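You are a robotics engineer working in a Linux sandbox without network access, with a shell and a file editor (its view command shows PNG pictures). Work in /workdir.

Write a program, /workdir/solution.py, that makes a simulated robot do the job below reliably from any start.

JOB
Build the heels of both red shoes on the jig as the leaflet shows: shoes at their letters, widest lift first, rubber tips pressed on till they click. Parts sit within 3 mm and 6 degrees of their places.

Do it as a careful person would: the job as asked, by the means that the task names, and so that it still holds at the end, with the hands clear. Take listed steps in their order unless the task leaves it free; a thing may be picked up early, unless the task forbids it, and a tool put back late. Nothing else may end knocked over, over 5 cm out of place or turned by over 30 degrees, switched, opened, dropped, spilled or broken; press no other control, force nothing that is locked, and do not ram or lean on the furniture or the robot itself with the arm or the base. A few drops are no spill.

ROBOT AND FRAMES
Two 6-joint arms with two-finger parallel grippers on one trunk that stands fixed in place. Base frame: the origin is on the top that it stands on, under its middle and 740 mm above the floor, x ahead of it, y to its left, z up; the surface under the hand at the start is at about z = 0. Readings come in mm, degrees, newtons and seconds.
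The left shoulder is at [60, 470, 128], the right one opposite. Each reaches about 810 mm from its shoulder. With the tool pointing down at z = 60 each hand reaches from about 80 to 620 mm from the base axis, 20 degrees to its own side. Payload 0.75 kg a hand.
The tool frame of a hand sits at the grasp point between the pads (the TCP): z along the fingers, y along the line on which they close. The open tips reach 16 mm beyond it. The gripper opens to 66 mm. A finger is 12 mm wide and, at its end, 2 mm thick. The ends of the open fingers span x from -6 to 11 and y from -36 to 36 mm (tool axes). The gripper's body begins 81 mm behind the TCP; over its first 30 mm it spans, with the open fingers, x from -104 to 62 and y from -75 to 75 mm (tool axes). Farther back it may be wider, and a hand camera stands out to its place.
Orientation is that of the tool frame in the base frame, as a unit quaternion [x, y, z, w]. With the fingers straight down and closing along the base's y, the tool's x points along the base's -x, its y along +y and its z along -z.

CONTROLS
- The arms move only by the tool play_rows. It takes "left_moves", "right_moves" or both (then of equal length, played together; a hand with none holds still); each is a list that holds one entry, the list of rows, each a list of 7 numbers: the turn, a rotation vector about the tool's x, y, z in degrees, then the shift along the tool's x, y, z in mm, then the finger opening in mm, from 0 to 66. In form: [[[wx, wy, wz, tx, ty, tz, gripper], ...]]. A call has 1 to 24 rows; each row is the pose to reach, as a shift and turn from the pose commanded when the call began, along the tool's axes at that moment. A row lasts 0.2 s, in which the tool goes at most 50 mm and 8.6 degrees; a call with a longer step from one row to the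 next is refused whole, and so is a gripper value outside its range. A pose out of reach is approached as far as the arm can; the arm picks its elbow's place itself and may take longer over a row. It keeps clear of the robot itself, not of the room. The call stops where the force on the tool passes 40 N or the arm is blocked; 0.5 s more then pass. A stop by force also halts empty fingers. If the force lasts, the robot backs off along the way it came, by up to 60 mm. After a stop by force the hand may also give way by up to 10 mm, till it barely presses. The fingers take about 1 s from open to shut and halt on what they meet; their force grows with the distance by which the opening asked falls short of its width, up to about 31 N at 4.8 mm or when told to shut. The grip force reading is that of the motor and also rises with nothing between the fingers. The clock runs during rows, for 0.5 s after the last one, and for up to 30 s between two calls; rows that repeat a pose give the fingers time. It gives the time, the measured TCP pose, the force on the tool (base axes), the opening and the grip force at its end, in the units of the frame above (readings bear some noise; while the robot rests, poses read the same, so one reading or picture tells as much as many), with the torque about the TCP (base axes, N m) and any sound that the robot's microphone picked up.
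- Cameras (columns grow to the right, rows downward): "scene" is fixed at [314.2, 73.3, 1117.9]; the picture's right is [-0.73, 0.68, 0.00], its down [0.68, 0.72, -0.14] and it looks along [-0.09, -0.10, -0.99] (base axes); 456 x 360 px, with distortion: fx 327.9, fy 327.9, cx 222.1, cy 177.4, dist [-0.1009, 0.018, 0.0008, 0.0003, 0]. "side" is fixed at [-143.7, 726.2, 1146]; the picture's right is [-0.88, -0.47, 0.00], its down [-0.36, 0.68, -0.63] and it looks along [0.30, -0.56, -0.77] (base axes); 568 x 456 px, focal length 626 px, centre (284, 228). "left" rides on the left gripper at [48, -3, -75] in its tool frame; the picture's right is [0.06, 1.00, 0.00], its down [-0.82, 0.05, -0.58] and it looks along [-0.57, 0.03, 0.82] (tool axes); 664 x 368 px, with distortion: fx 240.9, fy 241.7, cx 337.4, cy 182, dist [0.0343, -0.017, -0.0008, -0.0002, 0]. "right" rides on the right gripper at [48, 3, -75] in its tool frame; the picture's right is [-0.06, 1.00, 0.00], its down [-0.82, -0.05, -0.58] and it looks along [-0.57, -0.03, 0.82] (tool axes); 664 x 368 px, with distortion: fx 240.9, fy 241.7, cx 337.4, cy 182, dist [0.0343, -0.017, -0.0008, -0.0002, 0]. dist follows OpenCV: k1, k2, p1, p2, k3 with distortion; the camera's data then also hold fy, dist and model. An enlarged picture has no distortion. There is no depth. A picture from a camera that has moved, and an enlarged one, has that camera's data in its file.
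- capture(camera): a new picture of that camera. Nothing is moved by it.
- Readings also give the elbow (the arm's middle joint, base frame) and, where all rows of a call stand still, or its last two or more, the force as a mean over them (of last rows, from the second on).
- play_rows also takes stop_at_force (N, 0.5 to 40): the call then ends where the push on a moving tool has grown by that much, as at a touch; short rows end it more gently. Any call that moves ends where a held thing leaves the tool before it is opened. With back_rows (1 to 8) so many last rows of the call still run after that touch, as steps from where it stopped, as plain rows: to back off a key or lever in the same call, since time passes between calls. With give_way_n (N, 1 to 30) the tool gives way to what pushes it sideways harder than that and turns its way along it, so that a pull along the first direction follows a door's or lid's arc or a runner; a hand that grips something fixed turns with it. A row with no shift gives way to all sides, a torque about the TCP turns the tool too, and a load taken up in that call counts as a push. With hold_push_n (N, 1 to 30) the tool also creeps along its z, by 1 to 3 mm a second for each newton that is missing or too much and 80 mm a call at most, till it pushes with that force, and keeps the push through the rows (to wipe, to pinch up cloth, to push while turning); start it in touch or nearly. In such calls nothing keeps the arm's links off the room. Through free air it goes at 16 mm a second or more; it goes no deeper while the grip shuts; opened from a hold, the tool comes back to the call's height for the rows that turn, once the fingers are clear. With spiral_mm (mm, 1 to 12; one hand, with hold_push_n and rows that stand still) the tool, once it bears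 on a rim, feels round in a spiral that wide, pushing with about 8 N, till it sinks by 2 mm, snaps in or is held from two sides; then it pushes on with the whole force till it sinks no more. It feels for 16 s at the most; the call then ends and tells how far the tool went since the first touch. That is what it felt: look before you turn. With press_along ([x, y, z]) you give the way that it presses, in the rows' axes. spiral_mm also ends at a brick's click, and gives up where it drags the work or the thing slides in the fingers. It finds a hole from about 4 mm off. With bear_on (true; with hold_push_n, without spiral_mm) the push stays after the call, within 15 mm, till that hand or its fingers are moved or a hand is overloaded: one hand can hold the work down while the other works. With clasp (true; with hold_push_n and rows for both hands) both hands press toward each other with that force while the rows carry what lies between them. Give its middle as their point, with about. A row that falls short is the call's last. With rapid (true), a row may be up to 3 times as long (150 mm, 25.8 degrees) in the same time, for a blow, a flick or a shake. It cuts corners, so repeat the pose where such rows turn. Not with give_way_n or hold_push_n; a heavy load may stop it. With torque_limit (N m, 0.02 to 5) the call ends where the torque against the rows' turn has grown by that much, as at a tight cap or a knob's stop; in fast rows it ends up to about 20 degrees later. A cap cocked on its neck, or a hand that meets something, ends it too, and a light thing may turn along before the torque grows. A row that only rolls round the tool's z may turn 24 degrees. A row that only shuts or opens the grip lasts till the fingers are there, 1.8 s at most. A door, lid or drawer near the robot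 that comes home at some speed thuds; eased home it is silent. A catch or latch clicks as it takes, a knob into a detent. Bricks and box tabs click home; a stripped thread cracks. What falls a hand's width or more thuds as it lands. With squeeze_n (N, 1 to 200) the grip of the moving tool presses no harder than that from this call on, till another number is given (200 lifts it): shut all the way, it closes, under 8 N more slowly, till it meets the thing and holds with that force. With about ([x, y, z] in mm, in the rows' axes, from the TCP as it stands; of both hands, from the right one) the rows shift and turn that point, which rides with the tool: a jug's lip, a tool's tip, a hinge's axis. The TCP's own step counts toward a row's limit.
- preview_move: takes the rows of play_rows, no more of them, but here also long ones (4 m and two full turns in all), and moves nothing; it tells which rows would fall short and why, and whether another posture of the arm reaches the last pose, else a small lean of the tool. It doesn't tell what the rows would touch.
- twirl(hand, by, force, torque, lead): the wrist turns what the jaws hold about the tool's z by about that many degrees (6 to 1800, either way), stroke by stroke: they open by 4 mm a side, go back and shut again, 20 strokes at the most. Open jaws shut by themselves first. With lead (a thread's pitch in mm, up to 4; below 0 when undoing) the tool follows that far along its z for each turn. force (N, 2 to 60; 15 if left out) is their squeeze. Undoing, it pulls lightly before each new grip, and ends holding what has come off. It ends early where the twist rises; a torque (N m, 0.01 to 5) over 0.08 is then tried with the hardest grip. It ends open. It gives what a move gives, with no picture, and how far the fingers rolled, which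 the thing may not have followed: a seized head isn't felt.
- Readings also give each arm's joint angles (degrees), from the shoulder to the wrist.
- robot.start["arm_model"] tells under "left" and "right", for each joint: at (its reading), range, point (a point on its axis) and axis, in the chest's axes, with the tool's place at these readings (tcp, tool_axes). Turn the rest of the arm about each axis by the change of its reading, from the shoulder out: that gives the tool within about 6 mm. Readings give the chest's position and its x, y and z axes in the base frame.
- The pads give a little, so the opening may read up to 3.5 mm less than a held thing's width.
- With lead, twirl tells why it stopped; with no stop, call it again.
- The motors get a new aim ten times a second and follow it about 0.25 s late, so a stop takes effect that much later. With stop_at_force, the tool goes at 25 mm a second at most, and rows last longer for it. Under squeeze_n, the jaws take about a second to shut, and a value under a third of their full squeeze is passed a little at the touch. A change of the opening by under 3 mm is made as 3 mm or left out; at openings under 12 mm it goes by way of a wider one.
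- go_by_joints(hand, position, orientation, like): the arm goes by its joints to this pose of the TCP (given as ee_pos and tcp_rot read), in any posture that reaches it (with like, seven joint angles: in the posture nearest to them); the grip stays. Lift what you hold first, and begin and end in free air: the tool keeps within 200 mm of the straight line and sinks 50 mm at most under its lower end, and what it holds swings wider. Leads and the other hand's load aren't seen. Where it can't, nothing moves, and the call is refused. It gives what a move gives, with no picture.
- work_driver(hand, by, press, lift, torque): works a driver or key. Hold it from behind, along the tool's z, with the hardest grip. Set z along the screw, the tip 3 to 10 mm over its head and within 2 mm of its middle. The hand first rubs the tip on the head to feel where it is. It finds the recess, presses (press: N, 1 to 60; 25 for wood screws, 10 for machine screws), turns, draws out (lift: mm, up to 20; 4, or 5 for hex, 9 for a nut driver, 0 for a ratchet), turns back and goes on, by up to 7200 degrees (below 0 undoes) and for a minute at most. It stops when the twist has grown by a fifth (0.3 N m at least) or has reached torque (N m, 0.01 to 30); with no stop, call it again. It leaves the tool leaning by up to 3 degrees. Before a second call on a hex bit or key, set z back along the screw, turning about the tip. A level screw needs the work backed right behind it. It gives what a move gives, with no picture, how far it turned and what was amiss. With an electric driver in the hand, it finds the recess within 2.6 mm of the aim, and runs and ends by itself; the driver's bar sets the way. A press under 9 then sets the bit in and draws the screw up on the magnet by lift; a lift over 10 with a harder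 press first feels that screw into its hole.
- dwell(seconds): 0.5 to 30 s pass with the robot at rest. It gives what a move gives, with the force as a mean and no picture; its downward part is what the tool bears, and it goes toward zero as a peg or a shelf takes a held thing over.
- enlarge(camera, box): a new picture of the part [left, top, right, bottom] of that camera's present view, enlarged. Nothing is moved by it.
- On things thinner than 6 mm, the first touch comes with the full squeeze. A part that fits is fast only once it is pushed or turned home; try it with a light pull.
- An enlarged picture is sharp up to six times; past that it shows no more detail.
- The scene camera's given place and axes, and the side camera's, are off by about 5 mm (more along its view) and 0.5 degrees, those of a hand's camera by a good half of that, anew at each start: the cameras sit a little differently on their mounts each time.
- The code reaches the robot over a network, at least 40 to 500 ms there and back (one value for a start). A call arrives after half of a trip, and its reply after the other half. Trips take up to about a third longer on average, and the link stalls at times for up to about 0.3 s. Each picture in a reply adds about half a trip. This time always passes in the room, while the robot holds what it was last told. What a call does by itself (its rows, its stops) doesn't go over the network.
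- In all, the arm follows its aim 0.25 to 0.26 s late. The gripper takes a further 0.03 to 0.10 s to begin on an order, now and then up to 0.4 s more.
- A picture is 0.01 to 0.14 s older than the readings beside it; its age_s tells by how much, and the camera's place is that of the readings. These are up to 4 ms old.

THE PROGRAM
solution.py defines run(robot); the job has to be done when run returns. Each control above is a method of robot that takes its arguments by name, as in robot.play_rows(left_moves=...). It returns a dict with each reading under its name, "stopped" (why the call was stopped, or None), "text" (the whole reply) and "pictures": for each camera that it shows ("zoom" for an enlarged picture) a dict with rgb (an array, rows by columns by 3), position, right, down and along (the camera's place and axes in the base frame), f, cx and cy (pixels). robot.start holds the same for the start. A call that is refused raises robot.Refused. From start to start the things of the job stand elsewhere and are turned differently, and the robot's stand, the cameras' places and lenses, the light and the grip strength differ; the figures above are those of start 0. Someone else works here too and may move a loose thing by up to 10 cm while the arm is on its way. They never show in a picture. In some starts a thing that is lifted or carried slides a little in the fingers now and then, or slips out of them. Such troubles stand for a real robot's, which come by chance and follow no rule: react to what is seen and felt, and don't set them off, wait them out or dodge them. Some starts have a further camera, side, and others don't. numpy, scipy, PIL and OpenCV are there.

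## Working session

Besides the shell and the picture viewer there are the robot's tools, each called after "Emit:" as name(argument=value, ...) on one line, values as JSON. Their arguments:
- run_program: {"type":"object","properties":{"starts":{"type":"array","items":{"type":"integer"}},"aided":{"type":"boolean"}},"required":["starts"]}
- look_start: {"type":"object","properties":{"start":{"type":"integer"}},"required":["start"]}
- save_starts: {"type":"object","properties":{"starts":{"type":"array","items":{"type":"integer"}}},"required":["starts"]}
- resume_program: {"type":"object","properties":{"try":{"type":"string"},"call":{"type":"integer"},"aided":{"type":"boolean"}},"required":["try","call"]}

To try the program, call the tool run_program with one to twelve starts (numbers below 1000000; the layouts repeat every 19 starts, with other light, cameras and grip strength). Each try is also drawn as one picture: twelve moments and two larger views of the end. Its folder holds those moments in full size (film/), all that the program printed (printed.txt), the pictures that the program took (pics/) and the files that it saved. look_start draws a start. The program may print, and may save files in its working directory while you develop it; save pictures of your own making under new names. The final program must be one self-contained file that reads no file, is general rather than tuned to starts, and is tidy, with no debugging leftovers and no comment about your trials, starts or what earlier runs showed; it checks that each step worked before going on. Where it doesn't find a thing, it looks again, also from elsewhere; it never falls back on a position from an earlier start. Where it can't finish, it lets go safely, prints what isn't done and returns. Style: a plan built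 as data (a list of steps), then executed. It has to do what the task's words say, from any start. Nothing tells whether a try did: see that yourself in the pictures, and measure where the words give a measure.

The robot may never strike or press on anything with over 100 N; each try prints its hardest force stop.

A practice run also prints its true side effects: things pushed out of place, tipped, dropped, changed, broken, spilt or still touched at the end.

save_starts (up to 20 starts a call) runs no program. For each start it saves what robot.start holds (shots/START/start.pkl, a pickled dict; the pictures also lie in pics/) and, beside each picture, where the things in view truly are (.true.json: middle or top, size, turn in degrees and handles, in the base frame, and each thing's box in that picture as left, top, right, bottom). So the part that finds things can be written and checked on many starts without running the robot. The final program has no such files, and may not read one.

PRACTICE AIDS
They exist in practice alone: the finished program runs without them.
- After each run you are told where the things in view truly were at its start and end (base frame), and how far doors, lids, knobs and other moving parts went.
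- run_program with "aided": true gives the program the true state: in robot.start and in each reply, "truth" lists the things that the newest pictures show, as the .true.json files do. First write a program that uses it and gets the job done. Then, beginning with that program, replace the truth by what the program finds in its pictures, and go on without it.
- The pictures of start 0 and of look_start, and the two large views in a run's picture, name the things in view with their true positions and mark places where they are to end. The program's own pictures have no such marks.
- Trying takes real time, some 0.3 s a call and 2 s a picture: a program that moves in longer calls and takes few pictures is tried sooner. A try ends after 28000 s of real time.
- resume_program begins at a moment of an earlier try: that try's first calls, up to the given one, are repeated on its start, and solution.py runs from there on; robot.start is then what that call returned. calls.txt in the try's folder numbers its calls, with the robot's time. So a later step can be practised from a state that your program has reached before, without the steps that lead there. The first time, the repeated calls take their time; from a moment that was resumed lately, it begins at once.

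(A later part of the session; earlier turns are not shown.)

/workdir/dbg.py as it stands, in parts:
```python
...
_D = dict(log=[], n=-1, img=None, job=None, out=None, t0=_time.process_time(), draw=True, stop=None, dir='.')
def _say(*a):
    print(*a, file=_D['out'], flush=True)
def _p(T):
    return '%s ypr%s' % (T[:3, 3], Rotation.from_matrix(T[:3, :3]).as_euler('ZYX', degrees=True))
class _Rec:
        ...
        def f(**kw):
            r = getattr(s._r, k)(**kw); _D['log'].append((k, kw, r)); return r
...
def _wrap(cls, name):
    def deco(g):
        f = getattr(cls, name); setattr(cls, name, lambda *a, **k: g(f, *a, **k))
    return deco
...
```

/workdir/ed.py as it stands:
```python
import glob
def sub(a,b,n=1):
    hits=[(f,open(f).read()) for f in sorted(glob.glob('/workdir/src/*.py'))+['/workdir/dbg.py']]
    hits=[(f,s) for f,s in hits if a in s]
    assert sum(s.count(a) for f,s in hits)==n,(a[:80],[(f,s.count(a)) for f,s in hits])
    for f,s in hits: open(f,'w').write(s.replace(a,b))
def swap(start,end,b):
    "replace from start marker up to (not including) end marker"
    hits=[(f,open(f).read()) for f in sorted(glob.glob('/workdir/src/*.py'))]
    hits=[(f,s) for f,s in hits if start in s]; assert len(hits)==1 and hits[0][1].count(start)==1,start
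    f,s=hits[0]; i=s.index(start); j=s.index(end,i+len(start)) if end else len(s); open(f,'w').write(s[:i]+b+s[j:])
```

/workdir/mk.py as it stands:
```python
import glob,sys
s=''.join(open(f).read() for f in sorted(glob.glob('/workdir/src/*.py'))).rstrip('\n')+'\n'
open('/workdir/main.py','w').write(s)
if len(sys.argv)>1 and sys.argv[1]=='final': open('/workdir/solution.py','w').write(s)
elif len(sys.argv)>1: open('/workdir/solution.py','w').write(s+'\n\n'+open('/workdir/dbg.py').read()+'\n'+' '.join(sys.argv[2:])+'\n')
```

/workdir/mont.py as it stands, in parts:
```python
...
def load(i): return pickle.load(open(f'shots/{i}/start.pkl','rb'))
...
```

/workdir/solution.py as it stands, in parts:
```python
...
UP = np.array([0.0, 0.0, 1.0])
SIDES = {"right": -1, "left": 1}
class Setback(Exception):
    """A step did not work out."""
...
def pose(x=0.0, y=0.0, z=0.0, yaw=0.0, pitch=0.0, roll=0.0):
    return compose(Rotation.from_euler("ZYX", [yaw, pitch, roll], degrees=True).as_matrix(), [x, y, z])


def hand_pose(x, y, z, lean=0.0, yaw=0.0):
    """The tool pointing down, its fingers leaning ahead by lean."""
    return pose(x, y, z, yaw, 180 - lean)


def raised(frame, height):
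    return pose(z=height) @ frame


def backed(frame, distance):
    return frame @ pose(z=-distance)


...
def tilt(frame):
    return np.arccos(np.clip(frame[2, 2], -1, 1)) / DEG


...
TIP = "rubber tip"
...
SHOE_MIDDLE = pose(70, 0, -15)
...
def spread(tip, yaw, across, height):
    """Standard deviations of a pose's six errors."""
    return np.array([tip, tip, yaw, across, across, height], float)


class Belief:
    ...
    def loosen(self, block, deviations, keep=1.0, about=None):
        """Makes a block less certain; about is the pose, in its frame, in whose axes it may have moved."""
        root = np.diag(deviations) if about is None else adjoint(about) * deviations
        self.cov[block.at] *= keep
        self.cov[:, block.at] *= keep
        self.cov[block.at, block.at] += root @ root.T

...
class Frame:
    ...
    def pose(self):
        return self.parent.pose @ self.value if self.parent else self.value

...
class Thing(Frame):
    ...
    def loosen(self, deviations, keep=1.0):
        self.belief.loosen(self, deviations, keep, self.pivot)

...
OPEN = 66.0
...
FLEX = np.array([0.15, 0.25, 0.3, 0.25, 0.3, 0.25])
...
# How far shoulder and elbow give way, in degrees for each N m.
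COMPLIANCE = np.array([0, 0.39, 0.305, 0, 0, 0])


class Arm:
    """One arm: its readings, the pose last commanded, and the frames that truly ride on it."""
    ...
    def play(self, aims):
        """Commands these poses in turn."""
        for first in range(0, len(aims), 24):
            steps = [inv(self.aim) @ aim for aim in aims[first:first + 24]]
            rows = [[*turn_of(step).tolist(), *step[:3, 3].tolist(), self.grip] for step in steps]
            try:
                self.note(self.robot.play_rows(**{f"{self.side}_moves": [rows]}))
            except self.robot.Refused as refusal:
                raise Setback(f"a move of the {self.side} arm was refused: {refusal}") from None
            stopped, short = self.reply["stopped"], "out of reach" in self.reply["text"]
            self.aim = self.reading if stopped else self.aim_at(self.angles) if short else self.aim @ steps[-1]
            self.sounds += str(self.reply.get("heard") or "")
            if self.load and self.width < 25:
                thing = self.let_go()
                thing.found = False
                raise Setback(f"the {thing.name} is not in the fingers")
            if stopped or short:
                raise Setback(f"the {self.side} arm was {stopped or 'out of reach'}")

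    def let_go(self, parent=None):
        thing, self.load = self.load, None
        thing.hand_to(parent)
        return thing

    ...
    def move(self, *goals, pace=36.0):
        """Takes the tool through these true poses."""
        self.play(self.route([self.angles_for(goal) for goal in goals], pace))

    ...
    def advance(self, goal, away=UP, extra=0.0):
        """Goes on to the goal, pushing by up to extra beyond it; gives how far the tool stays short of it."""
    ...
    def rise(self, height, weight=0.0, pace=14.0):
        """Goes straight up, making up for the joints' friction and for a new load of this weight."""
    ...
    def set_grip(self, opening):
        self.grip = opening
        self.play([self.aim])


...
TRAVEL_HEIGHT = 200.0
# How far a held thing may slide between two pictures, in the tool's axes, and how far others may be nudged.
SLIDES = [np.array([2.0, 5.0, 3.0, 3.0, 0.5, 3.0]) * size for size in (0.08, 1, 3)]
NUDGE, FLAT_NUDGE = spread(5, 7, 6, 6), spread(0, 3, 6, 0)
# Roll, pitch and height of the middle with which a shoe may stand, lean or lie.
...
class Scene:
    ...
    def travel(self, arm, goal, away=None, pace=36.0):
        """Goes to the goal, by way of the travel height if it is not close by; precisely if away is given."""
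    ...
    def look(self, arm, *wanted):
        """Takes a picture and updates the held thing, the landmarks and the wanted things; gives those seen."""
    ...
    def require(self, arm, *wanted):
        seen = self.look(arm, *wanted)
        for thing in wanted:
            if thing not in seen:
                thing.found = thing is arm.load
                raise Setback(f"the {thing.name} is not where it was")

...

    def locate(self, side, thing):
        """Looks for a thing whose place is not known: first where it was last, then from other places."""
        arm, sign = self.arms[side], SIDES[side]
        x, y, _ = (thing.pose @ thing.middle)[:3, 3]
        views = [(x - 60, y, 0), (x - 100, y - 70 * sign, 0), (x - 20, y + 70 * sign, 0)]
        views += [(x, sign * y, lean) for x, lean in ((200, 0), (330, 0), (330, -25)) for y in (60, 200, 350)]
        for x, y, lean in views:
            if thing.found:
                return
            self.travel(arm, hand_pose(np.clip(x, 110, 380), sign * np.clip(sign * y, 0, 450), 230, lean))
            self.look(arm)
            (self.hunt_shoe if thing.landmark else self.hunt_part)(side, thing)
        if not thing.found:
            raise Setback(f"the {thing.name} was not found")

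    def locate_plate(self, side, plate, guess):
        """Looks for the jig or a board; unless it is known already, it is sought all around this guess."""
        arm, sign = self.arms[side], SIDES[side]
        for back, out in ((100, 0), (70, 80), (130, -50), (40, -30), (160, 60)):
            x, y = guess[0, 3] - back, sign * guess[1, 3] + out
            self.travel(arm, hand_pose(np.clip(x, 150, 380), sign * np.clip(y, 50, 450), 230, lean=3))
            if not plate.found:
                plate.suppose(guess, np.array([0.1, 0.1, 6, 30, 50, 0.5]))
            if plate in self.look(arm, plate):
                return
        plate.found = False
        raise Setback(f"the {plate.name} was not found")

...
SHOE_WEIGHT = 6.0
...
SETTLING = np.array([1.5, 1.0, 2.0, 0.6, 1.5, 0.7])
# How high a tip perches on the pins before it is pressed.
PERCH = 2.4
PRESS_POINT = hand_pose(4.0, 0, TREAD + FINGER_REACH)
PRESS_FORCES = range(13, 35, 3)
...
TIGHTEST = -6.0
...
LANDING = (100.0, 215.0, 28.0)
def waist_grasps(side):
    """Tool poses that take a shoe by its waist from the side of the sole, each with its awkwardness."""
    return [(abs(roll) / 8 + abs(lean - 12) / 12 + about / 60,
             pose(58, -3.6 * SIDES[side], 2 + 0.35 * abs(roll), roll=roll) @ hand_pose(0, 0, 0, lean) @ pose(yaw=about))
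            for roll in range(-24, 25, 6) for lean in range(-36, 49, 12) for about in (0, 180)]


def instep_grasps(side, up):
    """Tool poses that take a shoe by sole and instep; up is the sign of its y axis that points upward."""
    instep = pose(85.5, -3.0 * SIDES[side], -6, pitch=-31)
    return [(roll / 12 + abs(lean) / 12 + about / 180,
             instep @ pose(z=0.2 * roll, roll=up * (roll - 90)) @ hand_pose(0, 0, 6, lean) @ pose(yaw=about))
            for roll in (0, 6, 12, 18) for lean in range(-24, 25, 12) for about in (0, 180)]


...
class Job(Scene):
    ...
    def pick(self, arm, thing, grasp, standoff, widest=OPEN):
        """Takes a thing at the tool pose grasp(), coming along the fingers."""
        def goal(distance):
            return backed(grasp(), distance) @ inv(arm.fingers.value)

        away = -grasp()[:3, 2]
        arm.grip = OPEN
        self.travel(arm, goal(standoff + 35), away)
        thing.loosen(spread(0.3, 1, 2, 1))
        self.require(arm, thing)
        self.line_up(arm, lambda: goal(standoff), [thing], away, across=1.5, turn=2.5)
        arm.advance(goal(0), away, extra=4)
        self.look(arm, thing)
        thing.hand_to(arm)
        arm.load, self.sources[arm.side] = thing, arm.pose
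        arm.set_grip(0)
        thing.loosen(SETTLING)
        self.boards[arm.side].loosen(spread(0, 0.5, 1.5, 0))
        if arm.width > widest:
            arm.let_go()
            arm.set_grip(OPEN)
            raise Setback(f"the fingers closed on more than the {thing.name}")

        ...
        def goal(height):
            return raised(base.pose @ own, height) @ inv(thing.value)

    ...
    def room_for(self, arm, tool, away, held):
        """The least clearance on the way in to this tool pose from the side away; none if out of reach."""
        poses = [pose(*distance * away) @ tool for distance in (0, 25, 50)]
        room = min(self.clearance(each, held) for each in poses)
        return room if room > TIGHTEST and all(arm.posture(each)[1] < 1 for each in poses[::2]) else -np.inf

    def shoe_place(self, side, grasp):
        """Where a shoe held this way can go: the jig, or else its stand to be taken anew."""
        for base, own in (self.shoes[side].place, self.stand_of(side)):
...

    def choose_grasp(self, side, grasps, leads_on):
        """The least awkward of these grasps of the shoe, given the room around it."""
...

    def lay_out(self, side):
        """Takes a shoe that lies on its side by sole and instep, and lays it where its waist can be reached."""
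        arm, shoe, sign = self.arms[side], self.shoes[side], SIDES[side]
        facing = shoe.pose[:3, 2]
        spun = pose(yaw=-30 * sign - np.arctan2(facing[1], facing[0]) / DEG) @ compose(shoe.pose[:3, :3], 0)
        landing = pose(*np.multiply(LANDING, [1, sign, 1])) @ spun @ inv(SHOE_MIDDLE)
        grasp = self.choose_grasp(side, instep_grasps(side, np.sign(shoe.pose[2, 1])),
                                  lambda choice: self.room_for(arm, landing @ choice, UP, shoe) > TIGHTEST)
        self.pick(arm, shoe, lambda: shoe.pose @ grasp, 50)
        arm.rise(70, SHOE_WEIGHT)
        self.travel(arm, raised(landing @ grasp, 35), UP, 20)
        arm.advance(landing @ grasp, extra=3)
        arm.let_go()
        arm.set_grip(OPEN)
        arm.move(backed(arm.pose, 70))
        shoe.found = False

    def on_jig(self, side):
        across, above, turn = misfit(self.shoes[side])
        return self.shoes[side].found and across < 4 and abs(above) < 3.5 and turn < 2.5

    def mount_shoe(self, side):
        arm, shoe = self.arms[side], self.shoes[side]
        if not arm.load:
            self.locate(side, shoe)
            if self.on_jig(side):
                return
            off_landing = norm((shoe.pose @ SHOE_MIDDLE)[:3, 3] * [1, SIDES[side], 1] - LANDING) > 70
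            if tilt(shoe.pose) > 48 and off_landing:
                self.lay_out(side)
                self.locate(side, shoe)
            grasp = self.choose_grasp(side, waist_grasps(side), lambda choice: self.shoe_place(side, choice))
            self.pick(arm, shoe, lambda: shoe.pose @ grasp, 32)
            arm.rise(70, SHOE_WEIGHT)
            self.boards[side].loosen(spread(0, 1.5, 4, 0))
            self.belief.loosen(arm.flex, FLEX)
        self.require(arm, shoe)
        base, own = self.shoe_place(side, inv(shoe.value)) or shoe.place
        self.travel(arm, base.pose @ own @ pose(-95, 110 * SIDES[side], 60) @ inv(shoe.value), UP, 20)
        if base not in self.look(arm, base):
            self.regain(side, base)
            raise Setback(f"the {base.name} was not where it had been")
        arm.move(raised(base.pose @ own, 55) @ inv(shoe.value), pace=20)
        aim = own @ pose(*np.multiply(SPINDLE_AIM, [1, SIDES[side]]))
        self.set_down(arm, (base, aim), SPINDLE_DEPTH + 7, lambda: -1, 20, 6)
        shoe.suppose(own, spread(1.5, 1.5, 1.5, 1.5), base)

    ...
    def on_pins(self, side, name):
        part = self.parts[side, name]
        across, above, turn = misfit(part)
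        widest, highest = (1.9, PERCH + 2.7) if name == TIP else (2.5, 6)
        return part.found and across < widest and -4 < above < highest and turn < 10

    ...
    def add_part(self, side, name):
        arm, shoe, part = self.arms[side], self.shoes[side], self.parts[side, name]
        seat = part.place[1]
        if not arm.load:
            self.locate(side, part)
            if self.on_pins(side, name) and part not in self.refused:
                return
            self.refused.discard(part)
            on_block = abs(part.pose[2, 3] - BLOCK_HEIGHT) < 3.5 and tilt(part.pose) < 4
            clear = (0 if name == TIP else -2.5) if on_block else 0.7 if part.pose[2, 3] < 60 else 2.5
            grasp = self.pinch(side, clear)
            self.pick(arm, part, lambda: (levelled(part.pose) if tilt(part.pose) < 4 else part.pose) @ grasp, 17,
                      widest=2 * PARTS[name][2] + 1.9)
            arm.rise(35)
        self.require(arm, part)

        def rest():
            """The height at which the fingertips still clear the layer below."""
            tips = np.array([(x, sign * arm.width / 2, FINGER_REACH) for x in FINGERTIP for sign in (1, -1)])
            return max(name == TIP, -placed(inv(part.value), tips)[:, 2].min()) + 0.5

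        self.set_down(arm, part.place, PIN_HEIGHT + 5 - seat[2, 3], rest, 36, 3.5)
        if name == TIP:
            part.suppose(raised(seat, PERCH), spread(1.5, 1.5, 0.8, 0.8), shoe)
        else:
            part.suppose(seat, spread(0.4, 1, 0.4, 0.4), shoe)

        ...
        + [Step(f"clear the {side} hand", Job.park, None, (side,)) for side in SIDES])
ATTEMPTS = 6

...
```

```bash
cd /workdir && python - <<'E'
from ed import *
# a held thing shifts when the fingers give
sub('''            steps = [inv(self.aim) @ aim for aim in aims[first:first + 24]]
''','''            steps, width = [inv(self.aim) @ aim for aim in aims[first:first + 24]], self.width
''')
sub('''                raise Setback(f"the {thing.name} is not in the fingers")
''','''                raise Setback(f"the {thing.name} is not in the fingers")
            if self.load and 0.7 < abs(self.width - width) < 5:
                self.load.loosen(SLIDE)
''')
sub('''COMPLIANCE = np.array([0, 0.39, 0.305, 0, 0, 0])
''','''COMPLIANCE = np.array([0, 0.39, 0.305, 0, 0, 0])
# How far a thing may slide in the fingers, in the tool's axes.
SLIDE = np.array([2.0, 5.0, 3.0, 3.0, 0.5, 3.0])
''')
sub('''# How far a held thing may slide between two pictures, in the tool's axes, and how far others may be nudged.
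SLIDES = [np.array([2.0, 5.0, 3.0, 3.0, 0.5, 3.0]) * size for size in (0.08, 1, 3)]
''','''# How far a held thing is sought between two pictures, and how far others may be nudged.
SLIDES = [SLIDE * size for size in (0.08, 1, 3)]
''')
swap('''    def locate(self, side, thing):''','''    def locate_plate(''','''    def locate(self, side, thing):
        """Looks for a thing whose place is not known: first where it was last, then from other places."""
        arm, sign = self.arms[side], SIDES[side]
        x, y, _ = (thing.pose @ thing.middle)[:3, 3]
        views = [(x - 95, y, 0), (x - 130, y - 70 * sign, 0), (x - 40, y + 70 * sign, 0)]
        views += [(x, sign * y, lean) for x, lean in ((200, 0), (330, 0), (330, -25)) for y in (60, 200, 350)]
        for x, y, lean in views:
            if thing.found:
                return
            self.travel(arm, hand_pose(np.clip(x, 110, 380), sign * np.clip(sign * y, 0, 450), 230, lean))
            self.look(arm)
            if (self.hunt_shoe if thing.landmark else self.hunt_part)(side, thing):
                self.confirm(side, thing)
        if not thing.found:
            raise Setback(f"the {thing.name} was not found")

    def confirm(self, side, thing):
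        """Takes a second look, from another side, at a thing that a hunt has found."""
        arm, sign = self.arms[side], SIDES[side]
        x, y, _ = (thing.pose @ thing.middle)[:3, 3]
        x, y = np.clip(x - 65, 100, 400), sign * np.clip(sign * y + 35, 0, 480)
        self.travel(arm, hand_pose(x, y, TRAVEL_HEIGHT, yaw=-28 * sign))
        thing.loosen(spread(1, 1, 3, 3))
        thing.found = thing in self.look(arm, thing)

''')
sub('''        arm.advance(goal(0), away, extra=4)
''','''        if arm.advance(goal(0), away, extra=4) > 5:
            thing.found = False
            raise Setback(f"the fingers do not get around the {thing.name}")
''')
swap('''    def lay_out(self, side):''','''    def on_jig(''','''    def landing(self, side):
        """The pose of a shoe that lies on the free table, on the same side as now."""
        sign, up = SIDES[side], np.sign(self.shoes[side].pose[2, 1])
        return pose(*np.multiply(LANDING, [1, sign, 1]), 90 * up - 30 * sign, 4, 68 * up) @ inv(SHOE_MIDDLE)

    def take_shoe(self, side):
        """Takes a shoe by its waist or, if it lies on its side among other things, by sole and instep."""
        arm, shoe, landing = self.arms[side], self.shoes[side], self.landing(side)
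        if tilt(shoe.pose) > 48 and norm(((shoe.pose - landing) @ SHOE_MIDDLE)[:3, 3]) > 70:
            grasp = self.choose_grasp(side, instep_grasps(side, np.sign(shoe.pose[2, 1])),
                                      lambda choice: self.room_for(arm, landing @ choice, UP, shoe) > TIGHTEST)
            self.pick(arm, shoe, lambda: shoe.pose @ grasp, 50)
        else:
            grasp = self.choose_grasp(side, waist_grasps(side), lambda choice: self.shoe_place(side, choice))
            self.pick(arm, shoe, lambda: shoe.pose @ grasp, 32)
        arm.rise(70, SHOE_WEIGHT)
        self.boards[side].loosen(spread(0, 1.5, 4, 0))
        self.belief.loosen(arm.flex, FLEX)

    def lay_out(self, side):
        """Lays a shoe that is held by sole and instep where its waist can be reached."""
        arm, shoe, landing = self.arms[side], self.shoes[side], self.landing(side)
        self.travel(arm, raised(landing, 35) @ inv(shoe.value), UP, 20)
        self.look(arm)
        arm.advance(landing @ inv(shoe.value), extra=3)
        arm.let_go()
        arm.set_grip(OPEN)
        arm.move(backed(arm.pose, 70))
        shoe.found = False

''')
swap('''            off_landing = norm(''','''        base, own = self.shoe_place(side, inv(shoe.value))''','''            self.take_shoe(side)
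        if abs(shoe.value[2, 2]) < 0.4:
            self.lay_out(side)
            raise Setback(f"the {shoe.name} has yet to be taken by its waist")
        self.require(arm, shoe)
''')
sub('''        widest, highest = (1.9, PERCH + 2.7) if name == TIP else (2.5, 6)
''','''        widest, highest = (TIP_LEEWAY, PERCH + 2.7) if name == TIP else (2.5, 6)
''')
sub('''rest, 36, 3.5)''','''rest, 36, TIP_LEEWAY if name == TIP else 3.5)''')
sub('''# How high a tip perches on the pins before it is pressed.
PERCH = 2.4
''','''# How high a tip perches on the pins before it is pressed, and how far off their middle it may be.
PERCH, TIP_LEEWAY = 2.4, 1.9
''')
sub('ATTEMPTS = 6','ATTEMPTS = 10')
E
cat >> dbg.py <<'E'
_D['drops'] = {}; _D['rows'] = 0
def _drop_test(names, lo=3, hi=36):
    "opens the fingers once while each of these things is carried"
    rnd = np.random.default_rng()
    _D['drops'] = {n: int(rnd.integers(lo, hi)) for n in names}
    @_wrap(Arm, 'play')
    def _(f, s, aims):
        if not s.load: _D['rows'] = 0
        k = _D['drops'].get(s.load.name if s.load else None)
        if k is None or _D['rows'] + len(aims) <= k:
            _D['rows'] += len(aims) * bool(s.load); return f(s, aims)
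        k -= _D['rows']; thing = s.load; del _D['drops'][thing.name]
        if k: f(s, aims[:k])
        s.load = None; s.grip = min(s.width + 12, OPEN); f(s, aims[k:k + 1] * 3); s.load = thing; s.grip = 0
        _say('DROP', thing.name, 'from', _p(thing.pose), 'call', len(_D['log'])); f(s, [s.aim])
E
python mk.py dev "_drop_test([s+' '+n for s in SIDES for n in PARTS])" && python -c "import solution" && tail -3 solution.py
```

```text
        _say('DROP', thing.name, 'from', _p(thing.pose), 'call', len(_D['log'])); f(s, [s.aim])

_drop_test([s+' '+n for s in SIDES for n in PARTS])
```

```bash
cd /workdir && ls && wc -l src/*.py dbg.py solution.py && cat mk.py && cat dbg.py
```

```text
__pycache__
ba0.py
ba1.py
dbg.py
dev.py
e1.py
ed.py
ex1.py
ex2.py
fitfing.py
fitrest.py
fitsole.py
geo.py
lay.py
main.py
mk.py
mont.py
off.py
pics
runs
shots
solution.py
src
st.sh
start0
t1.py
t10.py
t11.py
t12.py
t13.py
t14.py
t15.py
t16.py
t17.py
t18.py
t2.py
t20.py
t21.py
t22.py
t23.py
t24.py
t25.py
t26.py
t27.py
t28.py
t29.py
t3.py
t30.py
t31.py
t32.py
t33.py
t34.py
t35.py
t36.py
t37.py
t37b.py
t38.py
t38b.py
t39.py
t4.py
t40.py
t41.py
t42.py
t43.py
t44.py
t45.py
t46.py
t5.py
t6.py
t7.py
t8.py
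t9.py
tmp
tp.py
tr.sh
v.py
view.py
z.py
   133 src/a_geometry.py
   229 src/b_shapes.py
   113 src/c_belief.py
   271 src/d_vision.py
   233 src/e_arm.py
   597 src/f_job.py
   128 dbg.py
  1708 solution.py
  3412 total
import glob,sys
s=''.join(open(f).read() for f in sorted(glob.glob('/workdir/src/*.py'))).rstrip('\n')+'\n'
open('/workdir/main.py','w').write(s)
if len(sys.argv)>1 and sys.argv[1]=='final': open('/workdir/solution.py','w').write(s)
elif len(sys.argv)>1: open('/workdir/solution.py','w').write(s+'\n\n'+open('/workdir/dbg.py').read()+'\n'+' '.join(sys.argv[2:])+'\n')
# ================= development appendix
import pickle as _pk, time as _time, traceback as _tb
np.set_printoptions(precision=1, suppress=True, linewidth=200)
_D = dict(log=[], n=-1, img=None, job=None, out=None, t0=_time.process_time(), draw=True, stop=None, dir='.')
def _say(*a):
    print(*a, file=_D['out'], flush=True)
def _p(T):
    return '%s ypr%s' % (T[:3, 3], Rotation.from_matrix(T[:3, :3]).as_euler('ZYX', degrees=True))
class _Rec:
    def __init__(s, r):
        s._r = r; s.start = r.start; s.Refused = r.Refused
    def __getattr__(s, k):
        def f(**kw):
            r = getattr(s._r, k)(**kw); _D['log'].append((k, kw, r)); return r
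        return f
def _flush():
    if _D['img'] is not None and _D['draw']: cv2.imwrite(_D['dir'] + '/v%03d.jpg' % _D['n'], _D['img'][:, :, ::-1], [1, 88])
    _D['img'] = None
def _wrap(cls, name):
    def deco(g):
        f = getattr(cls, name); setattr(cls, name, lambda *a, **k: g(f, *a, **k))
    return deco
@_wrap(Arm, 'photograph')
def _(f, s):
    _flush(); p = f(s); _D['n'] += 1; p.n = _D['n']
    raw = _D['log'][-1][2]['pictures'][s.side]['rgb']
    im = cv2.resize(raw, None, fx=2, fy=2, interpolation=cv2.INTER_CUBIC)
    for c in cv2.findContours(cv2.resize(p.free, None, fx=2, fy=2), cv2.RETR_LIST, cv2.CHAIN_APPROX_SIMPLE)[0]: cv2.polylines(im, [c], True, (90, 90, 255), 1)
    _D['img'] = im; _say('PIC', _D['n'], s.side, 'call', len(_D['log']), 'tool', _p(s.pose @ pose(pitch=180)), 'cpu %.0f' % (_time.process_time() - _D['t0'])); return p
def _draw(s, fit, ok):
    shown = s.visible(fit.pose)
    if not len(shown): return
    pts, px, nn, _ = s.picture.edges(s.shape, fit.pose, shown); off, con = s.picture.nearest_edges(px, nn, s.shape.painted[shown], 1.5, s.picture.tint(s.shape, fit.pose))
    good = (abs(off) < .7 + .25 * 241 / pts[:, 2]) & (con > s.picture.faint)
    if ok: _D.setdefault('res', []).append((s.thing.name, s.picture.n, fit.pose, shown, off, con))
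    for u, g in zip(px, good): cv2.circle(_D['img'], tuple(np.int32((u * 2 + .5) * 16)), 18, ((0, 255, 255) if g else (255, 0, 255)) if ok else (255, 255, 0), -1, cv2.LINE_AA, 4)
@_wrap(Sighting, 'attempt')
def _(f, s, rnd, wanted):
    fit = f(s, rnd, wanted); s.wanted = wanted
    if fit is None:
        if wanted: _say('   ', s.thing.name, 'no fit')
    elif not credible(fit):
        _say('    -', s.thing.name, 'n%d sup%.2f sur%.0f col%.2f' % (fit.count, fit.support, fit.surprise, fit.colour))
        if s.thing.found or s.thing.name[-4:] in ('shoe', 'oard', 'jig'): _draw(s, fit, False)
    return fit
@_wrap(Sighting, 'accept')
def _(f, s, fit):
    old = s.thing.value; f(s, fit); _draw(s, fit, True); t = s.thing
    if getattr(s, 'wanted', True) and 'fingers' not in t.name or fit.surprise > 15 or fit.support < .7:
        v = t.value if not isinstance(t.parent, Arm) else pose(pitch=180) @ t.value
        _say('    +', t.name, 'n%d sup%.2f sur%.0f col%.2f' % (fit.count, fit.support, fit.surprise, fit.colour) + ' WIDE%.0f' % s.leeway[1] * bool(s.leeway[1] > 1), 'in', getattr(t.parent, 'name', 'hand' if t.parent else 'room'), _p(v), 'sd', np.sqrt(np.diag(t.belief.cov)[t.at]))
@_wrap(Arm, 'play')
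def _(f, s, aims):
  try: return f(s, aims)
  finally:
    y = s.reply
    _say('  play', s.side, len(aims), 't%.0f' % y['clock'], _p(s.pose @ pose(pitch=180)), 'trail', s.reading[:3, 3] - s.aim[:3, 3], 'F', s.force, 'w', s.width, y['stopped'] or '', *[f'{k}={v}' for k, v in y.items() if 'sound' in k or 'hear' in k])
def _tell(name):
    @_wrap(Job, name)
    def _(f, s, *a, **k):
        r = f(s, *a, **k); _say(' ==', name, r); return r
_tell('hunt')
@_wrap(Setback, '__init__')
def _(f, s, t):
    f(s, t); _say('SETBACK', t, 'call', len(_D['log'])); _D.setdefault('sb', []).append(t[:70])
@_wrap(Job, 'choose_grasp')
def _(f, s, *a):
    r = f(s, *a); _say(' == grasp', _p(r @ pose(pitch=180))); return r
@_wrap(Arm, 'advance')
def _(f, s, goal, *a, **k):
    r = f(s, goal, *a, **k); _say(' == advance %.1f' % r, 'miss', (s.pose - goal)[:3, 3]); return r
def _named(j):
    N = {t.name: t for t in j.things}
    for d, a in j.arms.items(): N.update({d + ' ' + k: getattr(a, k) for k in ('stand', 'bias', 'flex', 'camera', 'fingers')}); N[d] = a
    return N
def _snap(j):
    I = {id(v): k for k, v in _named(j).items()}; ix = lambda o: None if o is None else I[id(o)]; B = j.belief.blocks
    return dict(cov=j.belief.cov.astype(np.float32), names=[ix(b) for b in B], blocks=[(b.value.copy(), ix(getattr(b, 'parent', None)), getattr(b, 'found', None)) for b in B],
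                arms={d: (a.angles.copy(), a.reading.copy(), a.remainder.copy(), a.width, ix(a.load)) for d, a in j.arms.items()})
def _restore(j, S):
    N = _named(j); N[None] = None; names = S.get('names')
    if not names:
        LR = ('left', 'right'); names = [d + ' ' + k for d in LR for k in ('stand', 'bias', 'flex', 'camera', 'fingers')] + ['jig'] + [d + ' ' + k for k in ('board', 'shoe') for d in LR] + [d + ' ' + k for d in LR for k in PARTS]
        N.update({i: N[k] for i, k in enumerate(names + list(LR))}); S = dict(S, arms=dict(zip(LR, S['arms'])))
    at = np.concatenate([np.arange(N[k].at.start, N[k].at.stop) for k in names]); j.belief.cov = np.eye(len(j.belief.cov)); j.belief.cov[np.ix_(at, at)] = S['cov']
    for k, (v, p, f) in zip(names, S['blocks']):
        b = N[k]; b.value = v.copy()
        if isinstance(b, Frame): b.parent = N[p]
        if f is not None: b.found = f
    for d, (q, r, m, w, l) in S['arms'].items(): a = N[d]; a.angles, a.reading, a.remainder, a.width, a.load = q, r, m, w, N[l]
@_wrap(Job, 'look')
def _(f, s, arm, *w, **k):
    a = _snap(s); n = _D['n'] + 1
    try: return f(s, arm, *w, **k)
    finally: _D.setdefault('snaps', {})[n] = (arm.side, [t.name for t in w], a, _snap(s))
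@_wrap(Scene, '__init__')
def _(f, s, r):
    f(s, r); _D['job'] = s
def _step(st):
    def g(*a):
        if _D['stop'] and _D['stop'] in st.text: raise KeyboardInterrupt
        _say('STEP', st.text, 'call', len(_D['log'])); return st.action(*a)
    return st._replace(action=g)
PLAN = [_step(s) for s in PLAN]
_run = run
def run(robot):
    _D['out'] = open(_D['dir'] + '/trace.txt', 'w')
    try: _run(_Rec(robot))
    except KeyboardInterrupt: pass
    except Exception: _say(_tb.format_exc()); print(_tb.format_exc()[-600:])
    _flush()
    for a in _D['job'].arms.values(): _say(a.side, 'bias', a.bias.value, 'mount', log(inv(a.lens) @ a.camera.value), 'fingers', log(a.fingers.value), 'stand', log(a.stand.value), 'lag', a.lag, 'slack', a.slack)
    if _D['dir'] == '.': _pk.dump(dict(start=robot.start, log=_D['log'], res=_D.get('res'), snaps=_D.get('snaps')), open('rec.pkl', 'wb'))
_D['drops'] = {}; _D['rows'] = 0
def _drop_test(names, lo=3, hi=36):
    "opens the fingers once while each of these things is carried"
    rnd = np.random.default_rng()
    _D['drops'] = {n: int(rnd.integers(lo, hi)) for n in names}
    @_wrap(Arm, 'play')
    def _(f, s, aims):
        if not s.load: _D['rows'] = 0
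        k = _D['drops'].get(s.load.name if s.load else None)
        if k is None or _D['rows'] + len(aims) <= k:
            _D['rows'] += len(aims) * bool(s.load); return f(s, aims)
        k -= _D['rows']; thing = s.load; del _D['drops'][thing.name]
        if k: f(s, aims[:k])
        s.load = None; s.grip = min(s.width + 12, OPEN); f(s, aims[k:k + 1] * 3); s.load = thing; s.grip = 0
        _say('DROP', thing.name, 'from', _p(thing.pose), 'call', len(_D['log'])); f(s, [s.aim])
```

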